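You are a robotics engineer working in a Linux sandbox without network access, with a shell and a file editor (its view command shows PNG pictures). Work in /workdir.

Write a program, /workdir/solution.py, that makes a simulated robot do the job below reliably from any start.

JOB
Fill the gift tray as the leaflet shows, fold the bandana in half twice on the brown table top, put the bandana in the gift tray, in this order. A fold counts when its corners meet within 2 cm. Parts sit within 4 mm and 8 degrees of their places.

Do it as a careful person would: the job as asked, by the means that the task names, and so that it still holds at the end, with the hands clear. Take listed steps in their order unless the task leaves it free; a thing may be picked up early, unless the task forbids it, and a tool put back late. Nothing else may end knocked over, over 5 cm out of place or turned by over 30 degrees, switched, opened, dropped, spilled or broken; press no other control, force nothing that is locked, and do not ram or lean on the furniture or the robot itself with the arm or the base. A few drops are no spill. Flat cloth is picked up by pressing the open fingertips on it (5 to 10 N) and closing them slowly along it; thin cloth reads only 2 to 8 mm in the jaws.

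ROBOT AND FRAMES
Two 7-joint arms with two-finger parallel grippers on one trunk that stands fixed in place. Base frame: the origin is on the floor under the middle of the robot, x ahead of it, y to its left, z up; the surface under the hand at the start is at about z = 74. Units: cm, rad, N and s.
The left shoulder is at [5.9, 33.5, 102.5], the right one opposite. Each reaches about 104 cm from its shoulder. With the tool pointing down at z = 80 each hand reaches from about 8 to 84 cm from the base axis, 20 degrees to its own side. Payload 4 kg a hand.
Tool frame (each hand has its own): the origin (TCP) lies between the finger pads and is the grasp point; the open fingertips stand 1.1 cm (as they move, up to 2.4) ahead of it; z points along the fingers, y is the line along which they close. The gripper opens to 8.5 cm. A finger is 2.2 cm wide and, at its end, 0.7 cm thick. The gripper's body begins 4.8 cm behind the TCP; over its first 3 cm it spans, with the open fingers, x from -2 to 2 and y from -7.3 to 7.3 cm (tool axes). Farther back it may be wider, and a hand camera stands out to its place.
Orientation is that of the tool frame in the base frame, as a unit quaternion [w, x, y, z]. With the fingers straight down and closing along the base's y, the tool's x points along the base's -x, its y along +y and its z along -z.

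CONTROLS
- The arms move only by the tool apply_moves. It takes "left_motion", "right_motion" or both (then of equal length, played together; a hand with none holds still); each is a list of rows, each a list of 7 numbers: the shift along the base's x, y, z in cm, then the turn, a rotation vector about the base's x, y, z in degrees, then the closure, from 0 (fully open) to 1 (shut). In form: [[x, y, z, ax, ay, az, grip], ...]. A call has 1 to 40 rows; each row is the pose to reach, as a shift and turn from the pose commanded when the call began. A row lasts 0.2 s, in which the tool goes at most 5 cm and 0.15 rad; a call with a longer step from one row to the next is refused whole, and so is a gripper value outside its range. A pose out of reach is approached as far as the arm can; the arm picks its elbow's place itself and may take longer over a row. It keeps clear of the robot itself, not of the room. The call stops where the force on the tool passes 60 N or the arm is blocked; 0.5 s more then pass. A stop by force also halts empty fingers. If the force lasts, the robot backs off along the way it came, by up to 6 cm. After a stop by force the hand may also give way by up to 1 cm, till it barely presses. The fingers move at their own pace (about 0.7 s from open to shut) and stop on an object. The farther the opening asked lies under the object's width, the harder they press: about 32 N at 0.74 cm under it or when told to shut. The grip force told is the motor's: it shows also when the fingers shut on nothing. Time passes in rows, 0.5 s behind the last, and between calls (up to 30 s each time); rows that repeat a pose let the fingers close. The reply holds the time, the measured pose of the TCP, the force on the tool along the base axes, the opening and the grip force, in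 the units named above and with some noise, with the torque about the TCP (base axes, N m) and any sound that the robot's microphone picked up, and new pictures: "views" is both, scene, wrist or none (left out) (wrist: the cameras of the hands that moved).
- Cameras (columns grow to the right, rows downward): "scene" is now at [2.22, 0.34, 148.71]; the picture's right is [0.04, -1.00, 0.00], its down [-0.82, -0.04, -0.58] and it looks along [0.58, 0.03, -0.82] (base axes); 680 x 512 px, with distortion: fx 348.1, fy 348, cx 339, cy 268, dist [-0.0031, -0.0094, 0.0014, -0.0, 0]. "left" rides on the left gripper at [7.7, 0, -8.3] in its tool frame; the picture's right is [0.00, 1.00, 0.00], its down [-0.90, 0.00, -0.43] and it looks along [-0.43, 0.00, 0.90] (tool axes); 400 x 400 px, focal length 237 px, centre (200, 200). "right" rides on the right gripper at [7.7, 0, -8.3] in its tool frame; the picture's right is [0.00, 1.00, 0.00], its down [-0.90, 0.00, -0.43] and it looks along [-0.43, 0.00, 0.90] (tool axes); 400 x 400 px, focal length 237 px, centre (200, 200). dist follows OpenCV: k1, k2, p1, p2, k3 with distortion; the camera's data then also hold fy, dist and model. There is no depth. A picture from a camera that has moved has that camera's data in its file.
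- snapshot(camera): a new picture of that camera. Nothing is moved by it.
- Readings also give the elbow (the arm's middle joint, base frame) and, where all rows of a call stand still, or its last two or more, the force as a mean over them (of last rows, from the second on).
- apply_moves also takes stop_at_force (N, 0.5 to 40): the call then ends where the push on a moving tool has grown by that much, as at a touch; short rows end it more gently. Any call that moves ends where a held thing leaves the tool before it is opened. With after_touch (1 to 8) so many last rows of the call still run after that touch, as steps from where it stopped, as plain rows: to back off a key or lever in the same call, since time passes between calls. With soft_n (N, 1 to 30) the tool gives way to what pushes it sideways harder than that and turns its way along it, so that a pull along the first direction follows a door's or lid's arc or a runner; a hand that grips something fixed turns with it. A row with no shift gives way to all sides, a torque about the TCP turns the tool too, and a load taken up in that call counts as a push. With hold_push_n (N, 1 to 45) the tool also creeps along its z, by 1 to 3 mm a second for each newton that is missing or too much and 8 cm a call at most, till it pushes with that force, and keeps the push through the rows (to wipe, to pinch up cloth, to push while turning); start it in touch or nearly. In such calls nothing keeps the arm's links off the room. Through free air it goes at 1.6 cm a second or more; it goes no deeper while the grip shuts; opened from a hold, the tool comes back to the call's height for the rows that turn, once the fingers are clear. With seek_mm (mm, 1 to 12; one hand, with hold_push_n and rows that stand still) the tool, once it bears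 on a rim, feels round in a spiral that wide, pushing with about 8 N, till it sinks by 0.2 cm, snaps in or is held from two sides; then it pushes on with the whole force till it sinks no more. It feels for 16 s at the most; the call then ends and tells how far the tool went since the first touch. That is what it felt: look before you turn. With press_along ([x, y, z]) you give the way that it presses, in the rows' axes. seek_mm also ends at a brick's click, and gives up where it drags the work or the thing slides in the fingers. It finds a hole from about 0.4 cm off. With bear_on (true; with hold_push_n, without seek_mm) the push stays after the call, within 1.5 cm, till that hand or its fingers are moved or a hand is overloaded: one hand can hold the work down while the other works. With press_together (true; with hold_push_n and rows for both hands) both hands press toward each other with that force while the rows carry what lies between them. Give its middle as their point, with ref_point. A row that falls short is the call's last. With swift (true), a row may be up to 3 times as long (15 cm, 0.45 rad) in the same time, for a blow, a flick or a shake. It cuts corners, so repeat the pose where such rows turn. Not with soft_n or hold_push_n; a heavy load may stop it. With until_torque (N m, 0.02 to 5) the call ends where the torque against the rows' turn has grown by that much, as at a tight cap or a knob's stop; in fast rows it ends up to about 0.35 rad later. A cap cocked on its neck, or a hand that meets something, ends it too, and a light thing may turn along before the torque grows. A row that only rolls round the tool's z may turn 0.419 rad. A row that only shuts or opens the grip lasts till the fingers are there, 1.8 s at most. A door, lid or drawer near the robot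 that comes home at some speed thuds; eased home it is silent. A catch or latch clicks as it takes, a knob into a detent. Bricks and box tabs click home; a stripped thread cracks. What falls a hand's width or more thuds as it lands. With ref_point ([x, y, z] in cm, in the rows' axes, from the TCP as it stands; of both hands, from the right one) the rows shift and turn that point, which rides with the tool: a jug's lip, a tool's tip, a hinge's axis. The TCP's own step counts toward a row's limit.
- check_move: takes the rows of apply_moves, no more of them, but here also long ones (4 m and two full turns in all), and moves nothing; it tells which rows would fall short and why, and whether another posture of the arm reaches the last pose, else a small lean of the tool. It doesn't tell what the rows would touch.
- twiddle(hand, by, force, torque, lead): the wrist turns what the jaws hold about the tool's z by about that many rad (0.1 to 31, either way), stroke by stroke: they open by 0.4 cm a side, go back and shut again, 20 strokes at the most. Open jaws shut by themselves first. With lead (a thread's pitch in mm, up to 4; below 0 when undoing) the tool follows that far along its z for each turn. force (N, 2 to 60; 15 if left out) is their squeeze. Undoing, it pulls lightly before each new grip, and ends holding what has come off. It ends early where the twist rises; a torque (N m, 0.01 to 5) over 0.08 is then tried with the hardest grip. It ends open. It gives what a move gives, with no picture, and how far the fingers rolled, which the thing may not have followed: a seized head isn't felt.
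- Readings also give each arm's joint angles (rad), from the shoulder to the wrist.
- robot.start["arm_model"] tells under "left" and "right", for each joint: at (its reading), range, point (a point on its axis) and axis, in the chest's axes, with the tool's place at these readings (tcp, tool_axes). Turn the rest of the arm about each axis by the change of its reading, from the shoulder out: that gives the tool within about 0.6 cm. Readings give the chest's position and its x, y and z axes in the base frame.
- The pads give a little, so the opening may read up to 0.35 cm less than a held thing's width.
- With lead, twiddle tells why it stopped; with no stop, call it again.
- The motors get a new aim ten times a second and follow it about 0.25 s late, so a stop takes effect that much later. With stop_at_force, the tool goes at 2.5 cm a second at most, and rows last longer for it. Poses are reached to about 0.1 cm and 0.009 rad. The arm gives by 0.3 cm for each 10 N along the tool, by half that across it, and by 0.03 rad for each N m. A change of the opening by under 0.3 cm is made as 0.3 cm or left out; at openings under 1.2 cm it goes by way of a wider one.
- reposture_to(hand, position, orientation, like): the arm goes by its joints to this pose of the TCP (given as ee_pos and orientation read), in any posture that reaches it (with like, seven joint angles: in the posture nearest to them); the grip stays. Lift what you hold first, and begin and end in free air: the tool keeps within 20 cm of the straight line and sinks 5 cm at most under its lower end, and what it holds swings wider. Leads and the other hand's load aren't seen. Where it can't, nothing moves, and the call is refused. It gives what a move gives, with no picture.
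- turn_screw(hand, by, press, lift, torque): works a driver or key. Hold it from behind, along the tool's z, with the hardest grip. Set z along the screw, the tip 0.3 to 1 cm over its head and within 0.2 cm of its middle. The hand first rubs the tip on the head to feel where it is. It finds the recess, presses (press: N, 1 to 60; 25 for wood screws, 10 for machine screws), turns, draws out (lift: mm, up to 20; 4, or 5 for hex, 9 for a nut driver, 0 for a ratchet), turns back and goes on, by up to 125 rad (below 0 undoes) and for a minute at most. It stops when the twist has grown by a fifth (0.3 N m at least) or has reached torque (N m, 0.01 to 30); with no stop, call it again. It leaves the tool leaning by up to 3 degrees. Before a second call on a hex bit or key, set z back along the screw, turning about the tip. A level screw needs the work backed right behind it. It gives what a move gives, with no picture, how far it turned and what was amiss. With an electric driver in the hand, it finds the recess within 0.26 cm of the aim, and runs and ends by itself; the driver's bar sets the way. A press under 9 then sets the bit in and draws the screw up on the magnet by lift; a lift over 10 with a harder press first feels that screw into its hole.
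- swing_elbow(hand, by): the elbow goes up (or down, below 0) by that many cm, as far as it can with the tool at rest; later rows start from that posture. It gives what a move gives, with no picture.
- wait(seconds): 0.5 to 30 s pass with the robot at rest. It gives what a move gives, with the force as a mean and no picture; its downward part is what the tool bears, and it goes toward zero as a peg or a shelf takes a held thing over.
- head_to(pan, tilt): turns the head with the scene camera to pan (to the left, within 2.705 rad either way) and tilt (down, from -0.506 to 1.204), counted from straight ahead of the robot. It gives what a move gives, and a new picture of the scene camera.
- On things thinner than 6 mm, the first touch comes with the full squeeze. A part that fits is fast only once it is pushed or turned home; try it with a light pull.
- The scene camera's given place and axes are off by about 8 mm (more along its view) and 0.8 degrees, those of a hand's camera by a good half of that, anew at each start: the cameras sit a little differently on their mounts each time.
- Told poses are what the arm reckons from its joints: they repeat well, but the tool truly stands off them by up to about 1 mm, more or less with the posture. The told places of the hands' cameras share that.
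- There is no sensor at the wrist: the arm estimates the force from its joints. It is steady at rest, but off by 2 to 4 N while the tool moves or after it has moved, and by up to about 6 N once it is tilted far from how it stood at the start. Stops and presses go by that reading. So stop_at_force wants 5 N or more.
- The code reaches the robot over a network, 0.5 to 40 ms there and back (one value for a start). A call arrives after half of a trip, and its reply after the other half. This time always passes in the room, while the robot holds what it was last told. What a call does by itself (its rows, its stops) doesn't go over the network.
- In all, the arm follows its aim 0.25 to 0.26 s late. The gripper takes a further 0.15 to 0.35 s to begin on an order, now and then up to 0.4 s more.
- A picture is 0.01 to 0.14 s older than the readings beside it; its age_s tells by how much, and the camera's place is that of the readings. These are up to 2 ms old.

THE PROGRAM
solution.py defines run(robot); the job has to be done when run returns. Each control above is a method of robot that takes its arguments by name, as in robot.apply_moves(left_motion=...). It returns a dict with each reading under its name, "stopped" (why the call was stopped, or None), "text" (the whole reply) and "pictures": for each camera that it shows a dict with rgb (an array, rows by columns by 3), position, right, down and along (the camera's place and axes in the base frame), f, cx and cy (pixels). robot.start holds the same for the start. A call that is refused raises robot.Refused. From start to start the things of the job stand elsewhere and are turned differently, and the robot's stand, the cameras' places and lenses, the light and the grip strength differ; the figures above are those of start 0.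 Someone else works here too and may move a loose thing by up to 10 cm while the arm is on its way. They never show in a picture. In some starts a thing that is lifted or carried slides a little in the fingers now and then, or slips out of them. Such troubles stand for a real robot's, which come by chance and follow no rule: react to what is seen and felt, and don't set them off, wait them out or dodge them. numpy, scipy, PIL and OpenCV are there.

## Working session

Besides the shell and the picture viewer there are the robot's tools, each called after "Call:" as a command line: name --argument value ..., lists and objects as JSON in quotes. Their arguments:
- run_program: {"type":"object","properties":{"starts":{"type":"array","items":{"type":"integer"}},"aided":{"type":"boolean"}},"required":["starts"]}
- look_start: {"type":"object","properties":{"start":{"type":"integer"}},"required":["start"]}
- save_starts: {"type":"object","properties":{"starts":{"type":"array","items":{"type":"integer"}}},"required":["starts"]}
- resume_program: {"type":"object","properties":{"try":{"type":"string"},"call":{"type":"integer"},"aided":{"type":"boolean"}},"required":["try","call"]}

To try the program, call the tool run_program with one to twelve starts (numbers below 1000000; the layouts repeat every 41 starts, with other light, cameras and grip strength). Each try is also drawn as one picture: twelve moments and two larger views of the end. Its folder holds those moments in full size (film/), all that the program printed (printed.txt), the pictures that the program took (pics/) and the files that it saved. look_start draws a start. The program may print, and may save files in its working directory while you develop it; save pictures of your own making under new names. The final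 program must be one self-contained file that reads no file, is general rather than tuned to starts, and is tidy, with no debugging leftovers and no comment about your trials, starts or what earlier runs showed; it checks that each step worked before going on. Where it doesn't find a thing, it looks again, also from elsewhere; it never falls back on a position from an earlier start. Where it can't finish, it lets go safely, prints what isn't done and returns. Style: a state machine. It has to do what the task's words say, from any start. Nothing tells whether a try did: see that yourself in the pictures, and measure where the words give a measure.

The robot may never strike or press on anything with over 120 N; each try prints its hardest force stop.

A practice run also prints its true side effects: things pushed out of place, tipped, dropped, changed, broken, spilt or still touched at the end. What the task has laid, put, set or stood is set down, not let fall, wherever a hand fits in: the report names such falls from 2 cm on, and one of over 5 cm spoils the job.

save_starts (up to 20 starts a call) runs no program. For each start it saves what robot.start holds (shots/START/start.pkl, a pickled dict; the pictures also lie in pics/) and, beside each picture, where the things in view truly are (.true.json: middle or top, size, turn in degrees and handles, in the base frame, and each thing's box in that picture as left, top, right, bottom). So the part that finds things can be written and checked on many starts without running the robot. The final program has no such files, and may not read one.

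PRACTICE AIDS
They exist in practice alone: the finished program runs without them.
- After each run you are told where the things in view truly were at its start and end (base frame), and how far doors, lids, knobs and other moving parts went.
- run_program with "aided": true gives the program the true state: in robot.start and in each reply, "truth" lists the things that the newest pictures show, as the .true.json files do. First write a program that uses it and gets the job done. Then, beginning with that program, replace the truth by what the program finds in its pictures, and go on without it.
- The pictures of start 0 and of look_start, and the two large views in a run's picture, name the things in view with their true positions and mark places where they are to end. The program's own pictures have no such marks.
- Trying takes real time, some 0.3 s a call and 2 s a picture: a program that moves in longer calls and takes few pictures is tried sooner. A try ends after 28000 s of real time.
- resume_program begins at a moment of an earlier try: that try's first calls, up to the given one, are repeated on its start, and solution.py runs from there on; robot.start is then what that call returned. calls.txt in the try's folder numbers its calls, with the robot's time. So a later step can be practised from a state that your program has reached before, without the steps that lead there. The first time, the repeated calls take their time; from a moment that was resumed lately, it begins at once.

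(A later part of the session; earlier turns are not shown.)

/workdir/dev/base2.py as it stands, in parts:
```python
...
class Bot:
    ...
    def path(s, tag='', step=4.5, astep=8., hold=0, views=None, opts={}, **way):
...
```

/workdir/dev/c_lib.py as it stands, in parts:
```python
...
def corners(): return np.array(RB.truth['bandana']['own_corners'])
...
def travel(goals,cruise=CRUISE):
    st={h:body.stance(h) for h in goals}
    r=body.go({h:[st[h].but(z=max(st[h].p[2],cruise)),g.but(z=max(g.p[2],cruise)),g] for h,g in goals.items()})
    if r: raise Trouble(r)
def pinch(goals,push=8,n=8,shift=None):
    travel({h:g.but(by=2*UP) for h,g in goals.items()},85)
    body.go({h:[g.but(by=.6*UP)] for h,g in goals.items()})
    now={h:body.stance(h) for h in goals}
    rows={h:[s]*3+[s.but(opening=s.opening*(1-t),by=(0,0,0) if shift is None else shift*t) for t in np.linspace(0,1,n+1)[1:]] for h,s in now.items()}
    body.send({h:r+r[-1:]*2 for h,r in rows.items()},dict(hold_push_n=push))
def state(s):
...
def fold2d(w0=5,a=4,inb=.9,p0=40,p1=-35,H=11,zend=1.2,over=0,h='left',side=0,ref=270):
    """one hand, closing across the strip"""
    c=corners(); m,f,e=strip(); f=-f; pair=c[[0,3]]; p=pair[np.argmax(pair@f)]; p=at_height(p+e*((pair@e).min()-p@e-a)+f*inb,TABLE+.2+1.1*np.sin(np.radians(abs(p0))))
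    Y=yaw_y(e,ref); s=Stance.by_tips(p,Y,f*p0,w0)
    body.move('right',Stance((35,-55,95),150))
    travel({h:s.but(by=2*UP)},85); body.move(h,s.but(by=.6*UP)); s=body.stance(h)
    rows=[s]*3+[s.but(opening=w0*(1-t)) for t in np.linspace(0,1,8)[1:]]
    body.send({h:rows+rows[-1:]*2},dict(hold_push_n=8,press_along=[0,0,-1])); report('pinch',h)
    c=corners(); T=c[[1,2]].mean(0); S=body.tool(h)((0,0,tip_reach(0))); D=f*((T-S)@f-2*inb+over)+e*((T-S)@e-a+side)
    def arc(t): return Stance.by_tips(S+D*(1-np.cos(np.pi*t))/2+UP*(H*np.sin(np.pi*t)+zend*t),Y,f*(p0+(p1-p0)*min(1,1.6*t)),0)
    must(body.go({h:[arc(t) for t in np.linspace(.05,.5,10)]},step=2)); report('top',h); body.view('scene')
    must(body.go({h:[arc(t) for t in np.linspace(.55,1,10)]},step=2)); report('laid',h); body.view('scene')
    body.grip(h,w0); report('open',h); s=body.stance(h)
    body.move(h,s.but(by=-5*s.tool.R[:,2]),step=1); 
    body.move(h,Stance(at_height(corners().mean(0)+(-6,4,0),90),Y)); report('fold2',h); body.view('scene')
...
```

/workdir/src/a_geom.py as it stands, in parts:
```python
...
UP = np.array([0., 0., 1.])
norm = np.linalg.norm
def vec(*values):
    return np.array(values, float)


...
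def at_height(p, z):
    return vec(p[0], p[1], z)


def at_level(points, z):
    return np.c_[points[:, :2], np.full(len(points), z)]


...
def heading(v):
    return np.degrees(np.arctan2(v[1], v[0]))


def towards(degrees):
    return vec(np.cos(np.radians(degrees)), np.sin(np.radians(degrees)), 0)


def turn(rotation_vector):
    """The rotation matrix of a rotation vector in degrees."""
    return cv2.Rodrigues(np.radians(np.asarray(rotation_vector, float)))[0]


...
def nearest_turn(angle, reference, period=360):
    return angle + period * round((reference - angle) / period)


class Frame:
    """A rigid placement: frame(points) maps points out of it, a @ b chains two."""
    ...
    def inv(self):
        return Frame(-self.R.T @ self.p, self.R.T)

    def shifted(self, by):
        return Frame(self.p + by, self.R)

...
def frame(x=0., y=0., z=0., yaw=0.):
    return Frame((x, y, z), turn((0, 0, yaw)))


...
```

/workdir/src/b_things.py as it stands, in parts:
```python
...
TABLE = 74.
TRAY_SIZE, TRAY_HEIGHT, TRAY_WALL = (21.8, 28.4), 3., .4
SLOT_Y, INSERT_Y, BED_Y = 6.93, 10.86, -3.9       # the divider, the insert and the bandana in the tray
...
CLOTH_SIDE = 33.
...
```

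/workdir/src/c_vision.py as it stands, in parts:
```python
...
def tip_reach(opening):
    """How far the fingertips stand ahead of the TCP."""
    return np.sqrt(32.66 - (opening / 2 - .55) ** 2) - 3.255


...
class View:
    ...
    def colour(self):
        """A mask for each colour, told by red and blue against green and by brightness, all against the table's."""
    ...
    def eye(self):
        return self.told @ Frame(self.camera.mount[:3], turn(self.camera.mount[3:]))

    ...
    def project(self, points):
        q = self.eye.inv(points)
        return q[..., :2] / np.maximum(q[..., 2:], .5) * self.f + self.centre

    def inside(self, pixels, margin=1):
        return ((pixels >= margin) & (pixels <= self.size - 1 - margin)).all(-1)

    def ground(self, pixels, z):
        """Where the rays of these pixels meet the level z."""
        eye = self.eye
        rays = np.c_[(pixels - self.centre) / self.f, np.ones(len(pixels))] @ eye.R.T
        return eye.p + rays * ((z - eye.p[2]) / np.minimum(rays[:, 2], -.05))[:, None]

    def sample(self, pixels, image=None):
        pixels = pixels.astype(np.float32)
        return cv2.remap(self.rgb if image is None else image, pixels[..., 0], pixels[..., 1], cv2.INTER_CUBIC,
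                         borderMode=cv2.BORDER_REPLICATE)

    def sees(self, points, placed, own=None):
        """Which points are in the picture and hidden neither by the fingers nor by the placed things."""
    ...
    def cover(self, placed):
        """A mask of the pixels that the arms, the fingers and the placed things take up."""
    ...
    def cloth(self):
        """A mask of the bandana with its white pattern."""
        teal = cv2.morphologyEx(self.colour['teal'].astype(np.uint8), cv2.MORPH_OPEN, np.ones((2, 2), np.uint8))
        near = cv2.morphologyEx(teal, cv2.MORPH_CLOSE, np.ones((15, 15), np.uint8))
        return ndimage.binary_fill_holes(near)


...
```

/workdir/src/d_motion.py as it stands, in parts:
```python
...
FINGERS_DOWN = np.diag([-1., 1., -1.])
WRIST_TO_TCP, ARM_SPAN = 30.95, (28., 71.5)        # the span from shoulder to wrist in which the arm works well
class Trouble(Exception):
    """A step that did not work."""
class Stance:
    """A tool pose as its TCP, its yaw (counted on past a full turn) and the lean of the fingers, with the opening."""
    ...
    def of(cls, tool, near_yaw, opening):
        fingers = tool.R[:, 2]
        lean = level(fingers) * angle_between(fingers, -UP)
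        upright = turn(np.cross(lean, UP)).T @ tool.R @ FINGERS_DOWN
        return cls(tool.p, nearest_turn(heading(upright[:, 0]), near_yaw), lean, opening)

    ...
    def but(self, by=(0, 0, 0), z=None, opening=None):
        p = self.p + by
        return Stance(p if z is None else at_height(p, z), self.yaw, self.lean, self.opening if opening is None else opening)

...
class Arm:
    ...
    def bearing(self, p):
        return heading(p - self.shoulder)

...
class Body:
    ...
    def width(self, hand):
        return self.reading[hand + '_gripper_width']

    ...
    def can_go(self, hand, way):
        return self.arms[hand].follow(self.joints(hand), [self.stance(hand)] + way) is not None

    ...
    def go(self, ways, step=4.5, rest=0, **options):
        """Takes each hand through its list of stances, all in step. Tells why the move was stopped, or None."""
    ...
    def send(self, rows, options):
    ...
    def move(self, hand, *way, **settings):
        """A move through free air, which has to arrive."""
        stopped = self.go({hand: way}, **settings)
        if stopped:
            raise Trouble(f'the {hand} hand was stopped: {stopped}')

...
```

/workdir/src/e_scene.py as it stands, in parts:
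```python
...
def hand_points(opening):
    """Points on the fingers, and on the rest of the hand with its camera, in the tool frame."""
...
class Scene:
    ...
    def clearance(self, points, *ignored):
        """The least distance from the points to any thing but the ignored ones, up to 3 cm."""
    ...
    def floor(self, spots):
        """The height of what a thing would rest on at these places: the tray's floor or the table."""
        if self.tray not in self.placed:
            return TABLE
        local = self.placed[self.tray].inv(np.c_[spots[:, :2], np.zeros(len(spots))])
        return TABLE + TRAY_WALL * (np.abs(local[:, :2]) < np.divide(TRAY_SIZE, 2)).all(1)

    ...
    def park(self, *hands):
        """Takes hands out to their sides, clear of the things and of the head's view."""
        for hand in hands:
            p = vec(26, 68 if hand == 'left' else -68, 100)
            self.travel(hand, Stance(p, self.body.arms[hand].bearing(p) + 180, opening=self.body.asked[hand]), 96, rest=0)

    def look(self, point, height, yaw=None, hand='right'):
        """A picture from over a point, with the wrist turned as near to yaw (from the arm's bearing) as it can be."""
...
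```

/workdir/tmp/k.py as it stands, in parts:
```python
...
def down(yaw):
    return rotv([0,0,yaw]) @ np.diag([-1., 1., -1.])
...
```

```bash
cd /workdir && cat > src/g_cloth.py <<'EOF'


# ---------------------------------------------------------------- handling the bandana

class Outline:
    """The bandana as one picture shows it lying at about the level z: its border, its four corners and its area."""

    def __init__(self, view, z):
        self.view, self.z = view, z
        borders = cv2.findContours(view.cloth().astype(np.uint8), cv2.RETR_EXTERNAL, cv2.CHAIN_APPROX_NONE)[0]
        pixels = max(borders, key=cv2.contourArea, default=np.zeros((1, 1, 2), int))[:, 0]
        self.border = view.ground(pixels, z)
        flat = self.border[:, :2].astype(np.float32)
        self.area, self.corners = cv2.contourArea(flat), at_level(cv2.boxPoints(cv2.minAreaRect(flat)), z)
        hidden = view.cover({})[pixels[:, 1], pixels[:, 0]] | ~view.inside(pixels, 2)
        self.whole = self.area > 60 and hidden.mean() < .02
        for band in (2, 1) if self.whole else ():
            self.corners = np.array([self.corner(*np.roll(self.corners, -k, 0)[[0, 1, 3]], band) for k in range(4)])
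        self.middle = self.corners.mean(0)

    def corner(self, point, one, other, band):
        """Where the two stretches of the border cross that run from about this point toward its two neighbours."""
        lines = []
        for end in (one, other):
            along, aside, _ = frame(*point, heading(end - point)).inv(self.border).T
            near = (along > 1) & (along < .45 * norm(end - point)) & (np.abs(aside) < band)
            if near.sum() < 8:
                return point
            dx, dy, x, y = cv2.fitLine(self.border[near, :2].astype(np.float32), cv2.DIST_L1, 0, .01, .01).ravel()
            lines.append((-dy, dx, dx * y - dy * x))
        return at_height(np.linalg.lstsq(np.array(lines)[:, :2], np.array(lines)[:, 2], rcond=None)[0], self.z)

    def halving(self, toward):
        """The frame of the middle line that runs across this heading, and the size along and across that heading."""
        sides = np.roll(self.corners, -1, 0) - self.corners
        a, b, c, d = np.roll(self.corners, -np.argmax(sides @ towards(toward)), 0)
        across = (c + d - a - b) / 2
        return frame(*self.middle[:2], TABLE, nearest_turn(heading(across) + 90, toward, 180)), vec(norm(b + c - a - d) / 2, norm(across))

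    def unmoved_in(self, view):
        """Whether a later picture shows the pattern in the same place."""
        points = self.middle + np.array(list(itertools.product(*[np.arange(-22, 22, .4)] * 2, [0])))
        points = points[view.sees(points, {}) & self.view.sees(points, {}) & (norm(points - view.eye.p, axis=1) < 26)]
        then, now = (v.sample(v.project(points)[None], v.colour['teal'].astype(np.float32))[0] for v in (self.view, view))
        print('  unmoved', len(points), np.corrcoef(then, now)[0, 1], np.abs(then - now).mean())  #D
        return np.corrcoef(then, now)[0, 1] > .6


class Crease:
    """A fold line in the fingers, and the way that it is to take.

    hands tells for each hand its place along the line, its lean along it and the side that it faces. A waypoint is
    the x, y and z of the fingertips' middle, the heading in which the line leads, and how far the fingers tilt back."""

    def __init__(self, body, hands, opening, take, lift, lay):
        self.body, self.hands, self.opening = body, hands, opening
        self.take, self.lift, self.lay = vec(*take), np.array(lift, float), np.array(lay, float)

    def tool(self, hand, waypoint, opening):
        place, lean, side = self.hands[hand]
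        line = frame(*waypoint[:4]).shifted(1.1 * abs(np.sin(np.radians(lean))) * UP)
        axes = line.R @ turn((0, waypoint[4], 0)) @ turn((lean, 0, 0)) @ turn((0, 0, 90 * side)) @ FINGERS_DOWN
        return Frame(line((0, place, 0)) - axes[:, 2] * tip_reach(opening), axes)

    def ways(self, waypoints, opening=0., step=None):
        """Each hand's stances at the waypoints, or at every step between them."""
        if step:
            counts = [int(max(norm((b - a)[:3]) / step, np.abs((b - a)[3:]).max() / 5)) + 2 for a, b in zip(waypoints, waypoints[1:])]
            waypoints = np.vstack([np.linspace(a, b, n)[1:] for a, b, n in zip(waypoints, waypoints[1:], counts)])
        ways = {}
        for hand in self.hands:
            yaw = self.body.arms[hand].stance(self.tool(hand, self.take, 0), 0).yaw - self.take[3]
            ways[hand] = [Stance.of(self.tool(hand, waypoint, opening), yaw + waypoint[3], opening) for waypoint in waypoints]
        return ways

    def strain(self):
        """How awkward the way is for the arms; without end where one can't reach or would come too near the trunk."""
        cost = 0
        for hand, waypoint in itertools.product(self.hands, [self.take, self.lift[-1], *self.lay]):
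            arm, tool = self.body.arms[hand], self.tool(hand, waypoint, 0)
            span, twist = arm.span(tool), self.ways([waypoint])[hand][0].yaw - arm.bearing(tool.p) - 180
            if not ARM_SPAN[0] + 3 < span < ARM_SPAN[1] or norm(tool((0, 0, -WRIST_TO_TCP))[:2]) < 27 or abs(twist) > 170:
                return np.inf
            cost += (max(span - 64, 40 - span, 0) / 8) ** 2 + (twist / 170) ** 4 + (self.hands[hand][1] / 40) ** 2
        return cost


def draping(end, length, tilts, brush=8.):
    """The waypoints by which a hanging length of cloth first brushes the table, so that it trails, and is then laid."""
    run = length - 1.7
    steps = ((run + brush, length + 1.8, tilts[0]), (run, length - 1.2, tilts[0]), (0, 1, tilts[1]))
    return [(*(end[:2] - back * towards(end[2])[:2]), TABLE + height, end[2], tilt) for back, height, tilt in steps]


class Folder:
    """Folds the bandana by lifting its middle line and laying it down trailing, and carries it by its last crease."""

    def __init__(self, body, scene):
        self.body, self.scene = body, scene
        self.place, self.leading = scene.cloth_middle, 180.     # where it lies, and the heading of its last crease

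    def outline(self, layers):
        """Looks at the bandana from above, from place after place until one picture shows all of it."""
        for further, yaw in ((0, None), (5, None), (8, 120), (8, 240), (14, 180)):
            view = self.scene.look(at_height(self.place, TABLE), {1: 31, 2: 27, 4: 17}[layers] + further, yaw)
            outline = Outline(view, self.scene.floor(self.place[None]).item() + .12 * layers)
            print('  outline', outline.whole, round(outline.area), outline.corners[:, :2].ravel())  #D
            if outline.area > 60:
                self.place = outline.middle
            if outline.whole:
                return outline
        raise Trouble('the bandana is not to be seen whole')

    def free_ends(self, ideal, headings, run, width):
        """Places and headings (x, y, heading) to which the cloth can be laid over bare table, the best first."""
        scene, ends = self.scene, []
        swept = np.array([(x, y, 1) for x in np.linspace(-run, 4, 7) for y in np.linspace(-width / 2, width / 2, 7)])
        for x, y, toward in itertools.product(range(36, 76, 3), range(-24, 33, 4), headings):
            points = frame(x, y, TABLE, toward)(swept)
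            if scene.on_table(points[[0, 6, -7, -1]]) and scene.clearance(points) > 2.9:
                ends.append(vec(x, y, toward))
        return sorted(ends, key=ideal)

    def clears(self, crease, length, width, *ignored):
        """Whether the hands, and the cloth while it hangs from them, keep off the things all along the way."""
        fingers = np.vstack(hand_points(2))
        way = np.vstack([np.linspace(a, b, 4) for a, b in zip([crease.lift[-1], *crease.lay], crease.lay)])
        hanging = np.array([(x, y, z) for x in (-2, 2) for y in np.linspace(-width / 2, width / 2, 7) for z in (-length - 1, -length / 2)])
        return (all(self.scene.clearance(crease.tool(hand, waypoint, 0)(fingers), *ignored) > 1 for hand in crease.hands for waypoint in way)
                and all(self.scene.clearance(frame(*waypoint[:4])(hanging)) > .5 for waypoint in way[:4]))

    def easiest(self, creases, length, width, *ignored):
        """Of the creases, each with a cost, the best that the arms can carry through; None if there is none."""
        ranked = sorted(((cost + crease.strain(), crease) for cost, crease in creases), key=lambda entry: entry[0])
        for cost, crease in ranked[:60]:
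            ways = crease.ways(np.vstack([crease.take + (0, 0, 10, 0, 0), crease.take, crease.lift, crease.lay]), step=8)
            ways = {hand: self.scene.way(self.body.stance(hand), way[0]) + way for hand, way in ways.items()}
            if cost < np.inf and self.clears(crease, length, width, *ignored) and all(self.body.can_go(*entry) for entry in ways.items()):
                print('  crease', round(cost, 1), crease.hands, crease.take, crease.lay[0], crease.lay[-1])  #D
                return crease
        return None

    def carry(self, crease, waypoints, step, opening=0., rest=0):
        stopped = self.body.go(crease.ways(waypoints, opening, step), rest=rest)
        if stopped:
            raise Trouble(f'the bandana could not be carried on: {stopped}')

    def hover(self, crease, outline):
        """Brings the open hands over the line. False if the bandana has been moved meanwhile."""
        for hand, (stance,) in crease.ways([crease.take + (0, 0, 5, 0, 0)], crease.opening).items():
            self.scene.travel(hand, stance, rest=0)
        return outline.unmoved_in(self.body.view('right'))

    def pinch(self, crease, closing, push, least):
        """Presses the open fingertips on the cloth and shuts them along the waypoints closing. Tells if they hold enough."""
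        body, openings = self.body, np.linspace(crease.opening, 0, len(closing))
        body.go(crease.ways([closing[0] + (0, 0, .6, 0, 0)], crease.opening), step=2)
        rows = {}
        for hand, way in crease.ways(closing, crease.opening).items():
            way = [stance.but(by=.6 * UP, opening=opening) for stance, opening in zip(way, openings)]
            rows[hand] = way[:1] * 2 + way + way[-1:] * 2
        body.send(rows, {'hold_push_n': push})
        print('  pinch', [body.width(hand) for hand in crease.hands])  #D
        return all(body.width(hand) > least for hand in crease.hands)

    def let_go(self, crease, waypoint, opening, onward=0.):
        """Opens the fingers, and draws them off the crease the way that they lean."""
        lifted = waypoint + (0, 0, opening / 2 * abs(np.sin(np.radians(waypoint[4]))), 0, 0)
        ways = crease.ways([lifted], opening)
        self.body.go(ways)
        self.body.go({hand: [s.but(by=-4 * s.tool.R[:, 2] + onward * towards(waypoint[3]) + k * 4 * UP) for k in (0, 1)]
                      for hand, (s,) in ways.items()}, step=2.5)

    def lift_and_lay(self, crease, least):
        """Lifts what the fingers have pinched and lays it down. False if it wasn't held, and has been left as it was."""
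        low = crease.take + (crease.lift[0] - crease.take) * 3.5 / (crease.lift[0] - crease.take)[2]
        self.carry(crease, [crease.take, low], 1.5, rest=1)
        print('  low', [self.body.width(hand) for hand in crease.hands])  #D
        if not all(self.body.width(hand) > least for hand in crease.hands):
            self.carry(crease, [low, crease.take + (0, 0, .7, 0, 0)], 1.5)
            return False
        self.carry(crease, [low, *crease.lift, crease.lay[0]], 2, rest=3)
        probe('hang', crease)  #D
        self.carry(crease, crease.lay, 1.5)
        return True

    def fold(self, crease, outline, push, least):
        """Makes one fold. False if the bandana still lies as it did, to be tried again."""
        if not self.hover(crease, outline):
            return False
        laid = self.pinch(crease, [crease.take] * 9, push, least[0]) and self.lift_and_lay(crease, least[1])
        self.let_go(crease, crease.lay[-1] if laid else crease.take + (0, 0, .7, 0, 0), 2.4)
        if laid:
            self.leading = crease.lay[-1][3]
            self.place = at_height(crease.lay[-1], TABLE) - 6 * towards(self.leading)
        return laid

    def draw_nearer(self, line, width):
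        """The left hand presses on the bandana's right side and draws it toward the right hand."""
        start, shift = vec(*line((0, width / 2 - 4, .1)), heading(line.R[:, 0]), 0), np.r_[9 * line.R[:, 1], 0, 0]
        creases = [(0, Crease(self.body, {'left': (0, lean, side)}, 7, start, [start + (0, 0, 5, 0, 0)], [start + shift + (0, 0, 2, 0, 0)]))
                   for lean in (0, 15, 30) for side in (1, -1)]
        crease = self.easiest(creases, 0, 0)
        if crease is None:
            raise Trouble('the bandana is out of reach')
        rows = crease.ways([start + (0, 0, .6, 0, 0) + shift * t for t in np.clip(np.linspace(-.3, 1, 14), 0, 1)], crease.opening)
        self.scene.travel('left', rows['left'][0].but(by=2 * UP))
        self.body.move('left', rows['left'][0])
        self.body.send(rows, {'hold_push_n': 5, 'press_along': [0, 0, -1]})
        self.place = self.place + shift[:3]

    def first_fold(self, attempt):
        """Both hands take the middle line near its ends, and lay the bandana toward the robot."""
        outline = self.outline(1)
        line, (_, width) = outline.halving(180)
        opening = P['w1'] + attempt / 2
        take, length, creases = vec(*line((P['d1'], 0, .1)), heading(line.R[:, 0]) % 360, 0), (CLOTH_SIDE - opening) / 2, []

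        def ideal(end):
            return (norm(end[:2] - (48, 4)) / 12) ** 2 + ((end[2] - 180) / 20) ** 2

        for end, tilt, left, right in itertools.product(self.free_ends(ideal, (165, 180, 195), 24, 35)[:12], (15, 30), (0, 15), (0, -15, -30)):
            hands = {'left': (5 - width / 2, left, 1), 'right': (width / 2 - 5, right, -1)}
            lay = draping(end, length, (tilt, P['t1']))
            creases.append((ideal(end), Crease(self.body, hands, opening, take, [(*take[:2], lay[0][2], take[3], tilt)], lay)))
        crease = self.easiest(creases, length, width)
        if crease is None:
            self.draw_nearer(line, width)
        laid = crease is not None and self.fold(crease, outline, 8, (.12, .12))
        self.scene.park('left')
        return laid

    def second_fold(self, attempt):
        """The right hand takes both layers in the middle, and lays them toward its shoulder."""
        outline, arm = self.outline(2), self.body.arms['right']
        opening, creases = min(P['w2'] + attempt / 2, 8), []
        length = (CLOTH_SIDE - opening) / 2 + 1.7

        def ideal(end):
            return ((norm(end[:2] - arm.shoulder[:2]) - 57) / 10) ** 2 + ((end[2] - arm.bearing(at_height(end, 0)) - 180) / 50) ** 2

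        ends = self.free_ends(ideal, range(165, 286, 20), 24, 20)[:15]
        for end, toward, tilt, lean, side in itertools.product(ends, (90, -90), (15, 30), (0, 15, -15), (1, -1)):
            line = outline.halving(self.leading + toward)[0]
            take = vec(*line((P['d2'], 0, .2)) + P['a2'] * towards(self.leading), nearest_turn(heading(line.R[:, 0]), end[2]), 0)
            lay = draping(end, length, (tilt, P['t2']))
            creases.append((ideal(end), Crease(self.body, {'right': (0, lean, side)}, opening, take, [(*take[:2], lay[0][2], take[3], tilt)], lay)))
        crease = self.easiest(creases, length, CLOTH_SIDE / 2)
        if crease is None:
            raise Trouble('there is no room for the second fold')
        return self.fold(crease, outline, P['p2'], (.33, .26))

    def stow(self, attempt):
        """One finger pins the folded bandana while the other gathers its crease; it is drawn in over a wall of the tray."""
        outline, tray = self.outline(4), self.scene.placed[self.scene.tray]
        line, (size, width) = outline.halving(self.leading)
        held, opening, creases = P['in3'], P['in3'] + 1.2, []
        length = size - held
        closing = [vec(*line((size / 2 - held + w / 2, 0, .3)), heading(line.R[:, 0]), np.degrees(np.arcsin(min(.35 / (w + .35), .35))))
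                   for w in np.linspace(opening, 0, 8)]
        for entry, winding, tilt, lean, side in itertools.product((0, 90, 180), (0, 360, -360), (0, 20, -20, 35), (0, 15, -15, 30, -30), (1, -1)):
            take = closing[-1]
            bed = tray @ frame(0, BED_Y, TRAY_WALL, entry)
            toward = nearest_turn(heading(bed.R[:, 0]), take[3]) + winding
            lift = [(*line((size / 2 - held - length * (1 - np.cos(a)), 0, .3 + (length + 1.5) * np.sin(a))), take[3], take[4]) for a in np.radians((25, 50, 70, 90))]
            lift.append((*lift[-1][:2], TABLE + length + 10, take[3], tilt))
            end = length - size / 2 + .5
            lay = [(*bed((x, 0, z)), toward, t) for x, z, t in ((-15, length + 9, tilt), (-15, length + 1, tilt), (-7, length, tilt),
                                                               (end - 4, 4, P['t3']), (end, 1, P['t3']))]
            creases.append((abs(tilt) / 30, Crease(self.body, {'right': (0, lean, side)}, opening, take, lift, lay)))
        crease = self.easiest(creases, length, width)
        if crease is None:
            raise Trouble('there is no way into the tray')
        if not self.hover(crease, outline):
            return False
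        laid = self.pinch(crease, closing, P['p3'], .33) and self.lift_and_lay(crease, .26)
        self.let_go(crease, crease.lay[-1] if laid else crease.take + (0, 0, .7, 0, 0), 2.6, 2)
        if laid:
            self.place, self.leading = tray((0, BED_Y, 0)), crease.lay[-1][3]
        return laid
EOF
python3 - <<'EOF'
import sys; sys.path.insert(0,'/workdir/dev')
from ed import *
print(open('/workdir/dev/ed.py').read())
EOF
```

```text
def sub(f,*pairs):
    f='/workdir/'+f; s=open(f).read()
    for a,b in zip(pairs[::2],pairs[1::2]):
        assert s.count(a)==1,(f,s.count(a),a)
        s=s.replace(a,b)
    open(f,'w').write(s)
def between(f,a,b,new):
    f='/workdir/'+f; s=open(f).read(); assert s.count(a)==1,(s.count(a),a); i=s.index(a); j=s.index(b,i+1) if b else len(s)
    open(f,'w').write(s[:i]+new+s[j:])
```

```bash
cd /workdir; ls; wc -l src/*.py dev/*.py; cat dev/build.sh; cat dev/wrap.py
```

```text
__pycache__
dev
pics
runs
shots
solution.py
src
start0
tmp
   165 src/a_geom.py
    62 src/b_things.py
   314 src/c_vision.py
   187 src/d_motion.py
   255 src/e_scene.py
   382 src/f_parts.py
   280 src/g_cloth.py
    33 dev/base0.py
    66 dev/base1.py
    79 dev/base2.py
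   197 dev/c_lib.py
    93 dev/cl1.py
    55 dev/colstat.py
    28 dev/e_parts.py
     4 dev/e_survey.py
     9 dev/ed.py
    23 dev/kin0.py
    72 dev/meas.py
    14 dev/mont.py
    16 dev/ov.py
    23 dev/replay.py
     8 dev/show.py
    14 dev/slides.py
    10 dev/snaps.py
     9 dev/state.py
     7 dev/truth.py
    19 dev/vz.py
    41 dev/wrap.py
  2465 total
cd /workdir; cat src/*.py dev/wrap.py "$@" > solution.py; python3 -m py_compile solution.py


# ---- development only
import pickle, time, traceback, sys
np.set_printoptions(precision=2, suppress=True, linewidth=200)
NM={'gift tray':'tray','divider bar':'divider','velvet insert':'insert','hand cream pot':'pot','gold scarf ring':'gold ring','silver scarf ring':'silver ring','leaflet':'leaflet','bandana':'bandana',**{c+' miniature':c for c in POCKET_X}}
class Logged:
    def __init__(s, robot):
        s.r=robot; s.log=[]; s.truth={}; s.start=robot.start; s.Refused=robot.Refused; s.n=0; s.f=open('calls.log','w'); s.keep('start',{},robot.start); s.t0=time.time()
    def keep(s,name,kw,rep):
        for t in rep.get('truth',[]):
            if 'top' not in t: s.truth[NM.get(t['name'],t['name'])]=t
        r=dict(rep); r['pictures']={k:{**p,'rgb':cv2.imencode('.png',np.asarray(p['rgb']))[1]} for k,p in rep.get('pictures',{}).items()}
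        s.log.append((name,kw,r))
    def __getattr__(s,name):
        def call(**kw):
            rep=getattr(s.r,name)(**kw); s.keep(name,kw,rep); s.n+=1
            line=f"{s.n} {name[:5]} t{rep.get('time_s',0):.1f} r{time.time()-s.t0:.0f} "+' '.join(f'{k}={v}' for k,v in kw.items() if 'motion' not in k)
            for h in HANDS:
                if h+'_motion' in kw: line+=f" {h[0]}[{len(kw[h+'_motion'])}] {np.array(rep[h+'_ee_pos'])} F{rep[h+'_force']} w{rep[h+'_gripper_width']} g{rep[h+'_grasp_force']} q{np.round(rep[h+'_joint angles'],1)[[2,5,6]]}"
            s.f.write(line+' '+str(rep.get('stopped') or '')[:90]+'\n'); s.f.flush()
            return rep
        return call
class Tee:
    def __init__(s,f): s.f=f; s.o=sys.stdout
    def write(s,t): s.f.write(t)
    def flush(s): s.f.flush()
def compare(scene,truth):
    for t,p in scene.placed.items():
        if t.name in truth and t.name!='leaflet':
            u=truth[t.name]; per=360/len(t.spins)
            print('  err',t.name,(p.p[:2]-u['centre'][:2]),round((heading(p.R[:,0])-u['yaw']+per/2)%per-per/2,1) if per>20 else '')
_run=globals().get('run')
def run(robot):
    global LOG
    LOG=Logged(robot); out=sys.stdout; sys.stdout=Tee(LOG.f); end='ok'
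    try: (globals().get('exp') or _run)(LOG)
    except Exception: end=traceback.format_exc().strip().split('\n')[-1][-200:]; traceback.print_exc(file=sys.stdout)
    finally:
        sys.stdout=out; pickle.dump(LOG.log,open('log.pkl','wb')); LOG.f.close()
        print(end[:100]); print('\n'.join(l for l in open('calls.log').read().split('\n') if l.startswith('!'))[-900:])
```

```bash
cd /workdir; cat src/a_geom.py src/b_things.py
```

```text
import functools
import heapq
import itertools

import cv2
import numpy as np
from scipy import ndimage
from scipy.spatial.transform import Rotation

# ---------------------------------------------------------------- geometry

UP = np.array([0., 0., 1.])
norm = np.linalg.norm


def vec(*values):
    return np.array(values, float)


def unit(v):
    return np.asarray(v, float) / max(norm(v), 1e-9)


def at_height(p, z):
    return vec(p[0], p[1], z)


def at_level(points, z):
    return np.c_[points[:, :2], np.full(len(points), z)]


def level(v):
    return unit(at_height(v, 0))


def heading(v):
    return np.degrees(np.arctan2(v[1], v[0]))


def towards(degrees):
    return vec(np.cos(np.radians(degrees)), np.sin(np.radians(degrees)), 0)


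def turn(rotation_vector):
    """The rotation matrix of a rotation vector in degrees."""
    return cv2.Rodrigues(np.radians(np.asarray(rotation_vector, float)))[0]


def turn_of(matrix):
    return Rotation.from_matrix(matrix).as_rotvec(degrees=True)


def angle_between(a, b):
    return np.degrees(np.arccos(np.clip(unit(a) @ unit(b), -1, 1)))


def nearest_turn(angle, reference, period=360):
    return angle + period * round((reference - angle) / period)


class Frame:
    """A rigid placement: frame(points) maps points out of it, a @ b chains two."""

    def __init__(self, p=(0, 0, 0), R=np.eye(3)):
        self.p, self.R = np.array(p, float), np.array(R, float)

    def __call__(self, points):
        return np.asarray(points, float) @ self.R.T + self.p

    def __matmul__(self, other):
        return Frame(self(other.p), self.R @ other.R)

    @property
    def inv(self):
        return Frame(-self.R.T @ self.p, self.R.T)

    def shifted(self, by):
        return Frame(self.p + by, self.R)

    def turned(self, rotation_vector):
        """Turned about its own origin, by a vector in the outer axes."""
        return Frame(self.p, turn(rotation_vector) @ self.R)


def frame(x=0., y=0., z=0., yaw=0.):
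    return Frame((x, y, z), turn((0, 0, yaw)))


class Solid:
    """An upright box or cylinder in the frame of the thing that it belongs to."""

    def __init__(self, x, y, size, z0, z1, colour=None, bore=0.):
        self.round, self.bore = np.isscalar(size), bore
        sx, sy = (size, size) if self.round else size
        self.mid, self.half = vec(x, y, (z0 + z1) / 2), vec(sx, sy, z1 - z0) / 2
        self.colour = colour

    def distance(self, points):
        """How far the points lie outside; below zero inside."""
        q = np.abs(points - self.mid)
        if self.round:
            q = np.stack([np.hypot(q[..., 0], q[..., 1]), q[..., 2]], -1) - self.half[1:]
        else:
            q = q - self.half
        return norm(np.maximum(q, 0), axis=-1) + np.minimum(q.max(-1), 0)

    def hides(self, points, eye, grow=0.):
        """Whether the solid lies between each point and the eye."""
        o, d, half = points - self.mid, eye - points, self.half + grow
        d = np.where(np.abs(d) < 1e-9, 1e-9, d)
        a, b = (-half - o) / d, (half - o) / d
        enter, leave = np.minimum(a, b).max(1), np.maximum(a, b).min(1)
        if self.round:
            dd, od = (d[:, :2] ** 2).sum(1), (o * d)[:, :2].sum(1)
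            root = np.sqrt(np.maximum(od ** 2 - dd * ((o[:, :2] ** 2).sum(1) - half[0] ** 2), 0))
            enter, leave = np.maximum(enter, (-od - root) / dd), np.minimum(leave, (root - od) / dd)
        return np.minimum(leave, 1) > np.maximum(enter, 0)

    def grown(self, by):
        size = 2 * (self.half[0] if self.round else self.half[:2]) + 2 * by
        return Solid(*self.mid[:2], size, self.mid[2] - 1.1 * self.half[2], self.mid[2] + 1.1 * self.half[2], self.colour, self.bore - 2 * by)

    def skin(self, step):
        """Points on the surface, and the outward area vector that each stands for."""
        def spread(half):
            n = max(2, int(round(2 * half / step)))
            return ((np.arange(n) + .5) / n * 2 - 1) * half, 2 * half / n
        rows = []
        for axis in [2] if self.round else range(3):
            i, j = (axis + 1) % 3, (axis + 2) % 3
            (us, du), (vs, dv) = spread(self.half[i]), spread(self.half[j])
            for u, v, side in itertools.product(us, vs, (-1, 1)):
                if not self.round or self.bore / 2 <= np.hypot(u, v) < self.half[0]:
                    rows.append(np.r_[np.roll([side * self.half[axis], u, v], axis), np.roll([side * du * dv, 0, 0], axis)])
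        if self.round:
            (arcs, du), (zs, dv) = spread(np.pi * self.half[0]), spread(self.half[2])
            for arc, z in itertools.product(arcs, zs):
                out = towards(np.degrees(arc / self.half[0]))
                rows.append(np.r_[out * self.half[0] + z * UP, out * du * dv])
        return np.array(rows)[:, :3] + self.mid, np.array(rows)[:, 3:]


def line(a, b, step=.3):
    """An edge as rows of point and direction."""
    a, b = vec(*a), vec(*b)
    n = int(np.clip(norm(b - a) / step, 2, 24))
    margin = min(.25 / norm(b - a), .3)
    return np.c_[a + np.linspace(margin, 1 - margin, n)[:, None] * (b - a), np.tile(unit(b - a), (n, 1))]


def circle(x, y, z, diameter):
    a = np.linspace(0, 2 * np.pi, int(8 + 8 * diameter), endpoint=False)
    c, s = np.cos(a), np.sin(a)
    return np.c_[x + c * diameter / 2, y + s * diameter / 2, 0 * a + z, -s, c, 0 * a]


def rectangle(x, y, z, size):
    corners = [(x + i * size[0] / 2, y + j * size[1] / 2, z) for i, j in ((-1, -1), (1, -1), (1, 1), (-1, 1))]
    return np.vstack([line(corners[k - 1], corners[k]) for k in range(4)])


def box_edges(size, z0, z1):
    posts = [line((i * size[0] / 2, j * size[1] / 2, z0), (i * size[0] / 2, j * size[1] / 2, z1))
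             for i in (-1, 1) for j in (-1, 1)]
    return np.vstack([rectangle(0, 0, z0, size), rectangle(0, 0, z1, size)] + posts)


# ---------------------------------------------------------------- the things (cm)

TABLE = 74.
TRAY_SIZE, TRAY_HEIGHT, TRAY_WALL = (21.8, 28.4), 3., .4
SLOT_Y, INSERT_Y, BED_Y = 6.93, 10.86, -3.9       # the divider, the insert and the bandana in the tray
INSERT_TOP, POCKET_DEPTH, WELL_DEPTH = 3.8, 1.6, 1.6
POCKET_X = {'yellow': -8.2, 'green': -5.1, 'blue': -2., 'pink': 1.1}
WELL_X, PEG_X, PEG_TOP, RING_HEIGHT = 4.75, 8.39, 6.6, 1.5
CLOTH_SIDE = 33.


class Thing:
    """A rigid thing: its shape and its looks.

    solids are its body, looks the coloured shapes by which it is found, edges the lines by which it is
    measured, spins the turns about its upright axis that leave it as it was, and rests the ways it may lie
    other than upright."""

    def __init__(self, name, solids, edges, spins=(0,), looks=None, grain=.45, rests=()):
        self.name, self.solids, self.edges, self.spins = name, solids, np.vstack(edges), spins
        self.looks, self.grain, self.rests = looks or solids, grain, [Frame(), *rests]
        self.radius = norm(solids[0].mid[:2]) + norm(solids[0].half[:2])
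        self.points = np.vstack([solid.skin(.7)[0] for solid in solids] + [self.edges[::2, :3]])

    def distance(self, points, pose):
        local = pose.inv(points)
        return np.min([solid.distance(local) for solid in self.solids], 0)


def lying(rotation_vector, height):
    return Frame(height * UP, turn(rotation_vector))


def make_things():
    """Each thing stands on the origin of its own frame."""
    (width, length), any_spin = TRAY_SIZE, range(0, 360, 15)
    walls = [Solid(side * (width - TRAY_WALL) / 2, 0, (TRAY_WALL, length), 0, TRAY_HEIGHT) for side in (-1, 1)]
    walls += [Solid(0, side * (length - TRAY_WALL) / 2, (width, TRAY_WALL), 0, TRAY_HEIGHT) for side in (-1, 1)]
    ribs = [(i * 10.25, SLOT_Y + j * .85) for i in (-1, 1) for j in (-1, 1)]
    things = [
        Thing('tray', walls + [Solid(0, 0, TRAY_SIZE, 0, TRAY_WALL)] + [Solid(x, y, (.5, .4), 0, TRAY_HEIGHT) for x, y in ribs],
              [box_edges((21.86, 28.4), 0, TRAY_HEIGHT)],
              looks=[Solid(0, 0, TRAY_SIZE, 0, TRAY_HEIGHT, 'pale')], grain=2.),
        Thing('divider', [Solid(0, 0, (20.9, 1.2), 0, 3.6, 'gold')], [box_edges((20.9, 1.22), 0, 3.56)], (0, 180), grain=.8,
              rests=[lying((90, 0, 0), .6)]),
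        Thing('insert', [Solid(0, 0, (20, 5.6), 0, INSERT_TOP, 'red'), Solid(PEG_X, 0, 1.5, INSERT_TOP, PEG_TOP, 'red')],
              [box_edges((20, 5.56), 0, INSERT_TOP), circle(WELL_X, 0, INSERT_TOP, 3.3), circle(PEG_X, 0, PEG_TOP, 1.5)]
              + [rectangle(x, 0, INSERT_TOP, (2.48, 1.67)) for x in POCKET_X.values()]
              + [circle(x, -1.85, INSERT_TOP, 1.2) for x in POCKET_X.values()], grain=1.),
        Thing('pot', [Solid(0, 0, 3.2, 0, 3.3)], [circle(0, 0, 0, 3.15), circle(0, 0, 3.2, 3.22)], any_spin,
              looks=[Solid(0, 0, 3.2, 2.2, 3.2, 'pale')], rests=[lying((90, 0, 0), 1.6)]),
        Thing('leaflet', [Solid(0, 0, (42, .4), 0, 29.7)], [line((-21, 0, 0), (21, 0, 0))])]
    for colour in POCKET_X:
        body, cap = Solid(0, 0, (2.4, 1.6), 0, 3.5, {'yellow': 'gold', 'pink': 'red'}.get(colour, colour)), Solid(0, 0, 1.3, 3.5, 5, 'gold')
        things.append(Thing(colour, [body, cap], [box_edges((2.37, 1.53), 0, 3.43), circle(0, 0, 4.93, 1.3)], (0, 180),
                            rests=[lying((90, 0, 0), .8), lying((0, 90, 0), 1.2)]))
    for name, looks in (('gold ring', Solid(0, 0, 2.6, .4, RING_HEIGHT, 'gold', 1.5)), ('silver ring', Solid(0, 0, 2.7, 1.4, 1.45, 'pale', 1.8))):
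        things.append(Thing(name, [Solid(0, 0, 2.6, 0, RING_HEIGHT)], [circle(0, 0, 1.46, 2.61), circle(0, 0, 1.46, 1.93)],
                            any_spin, looks=[looks], grain=.3, rests=[lying((90, 0, 0), 1.3)]))
    return {thing.name: thing for thing in things}
```

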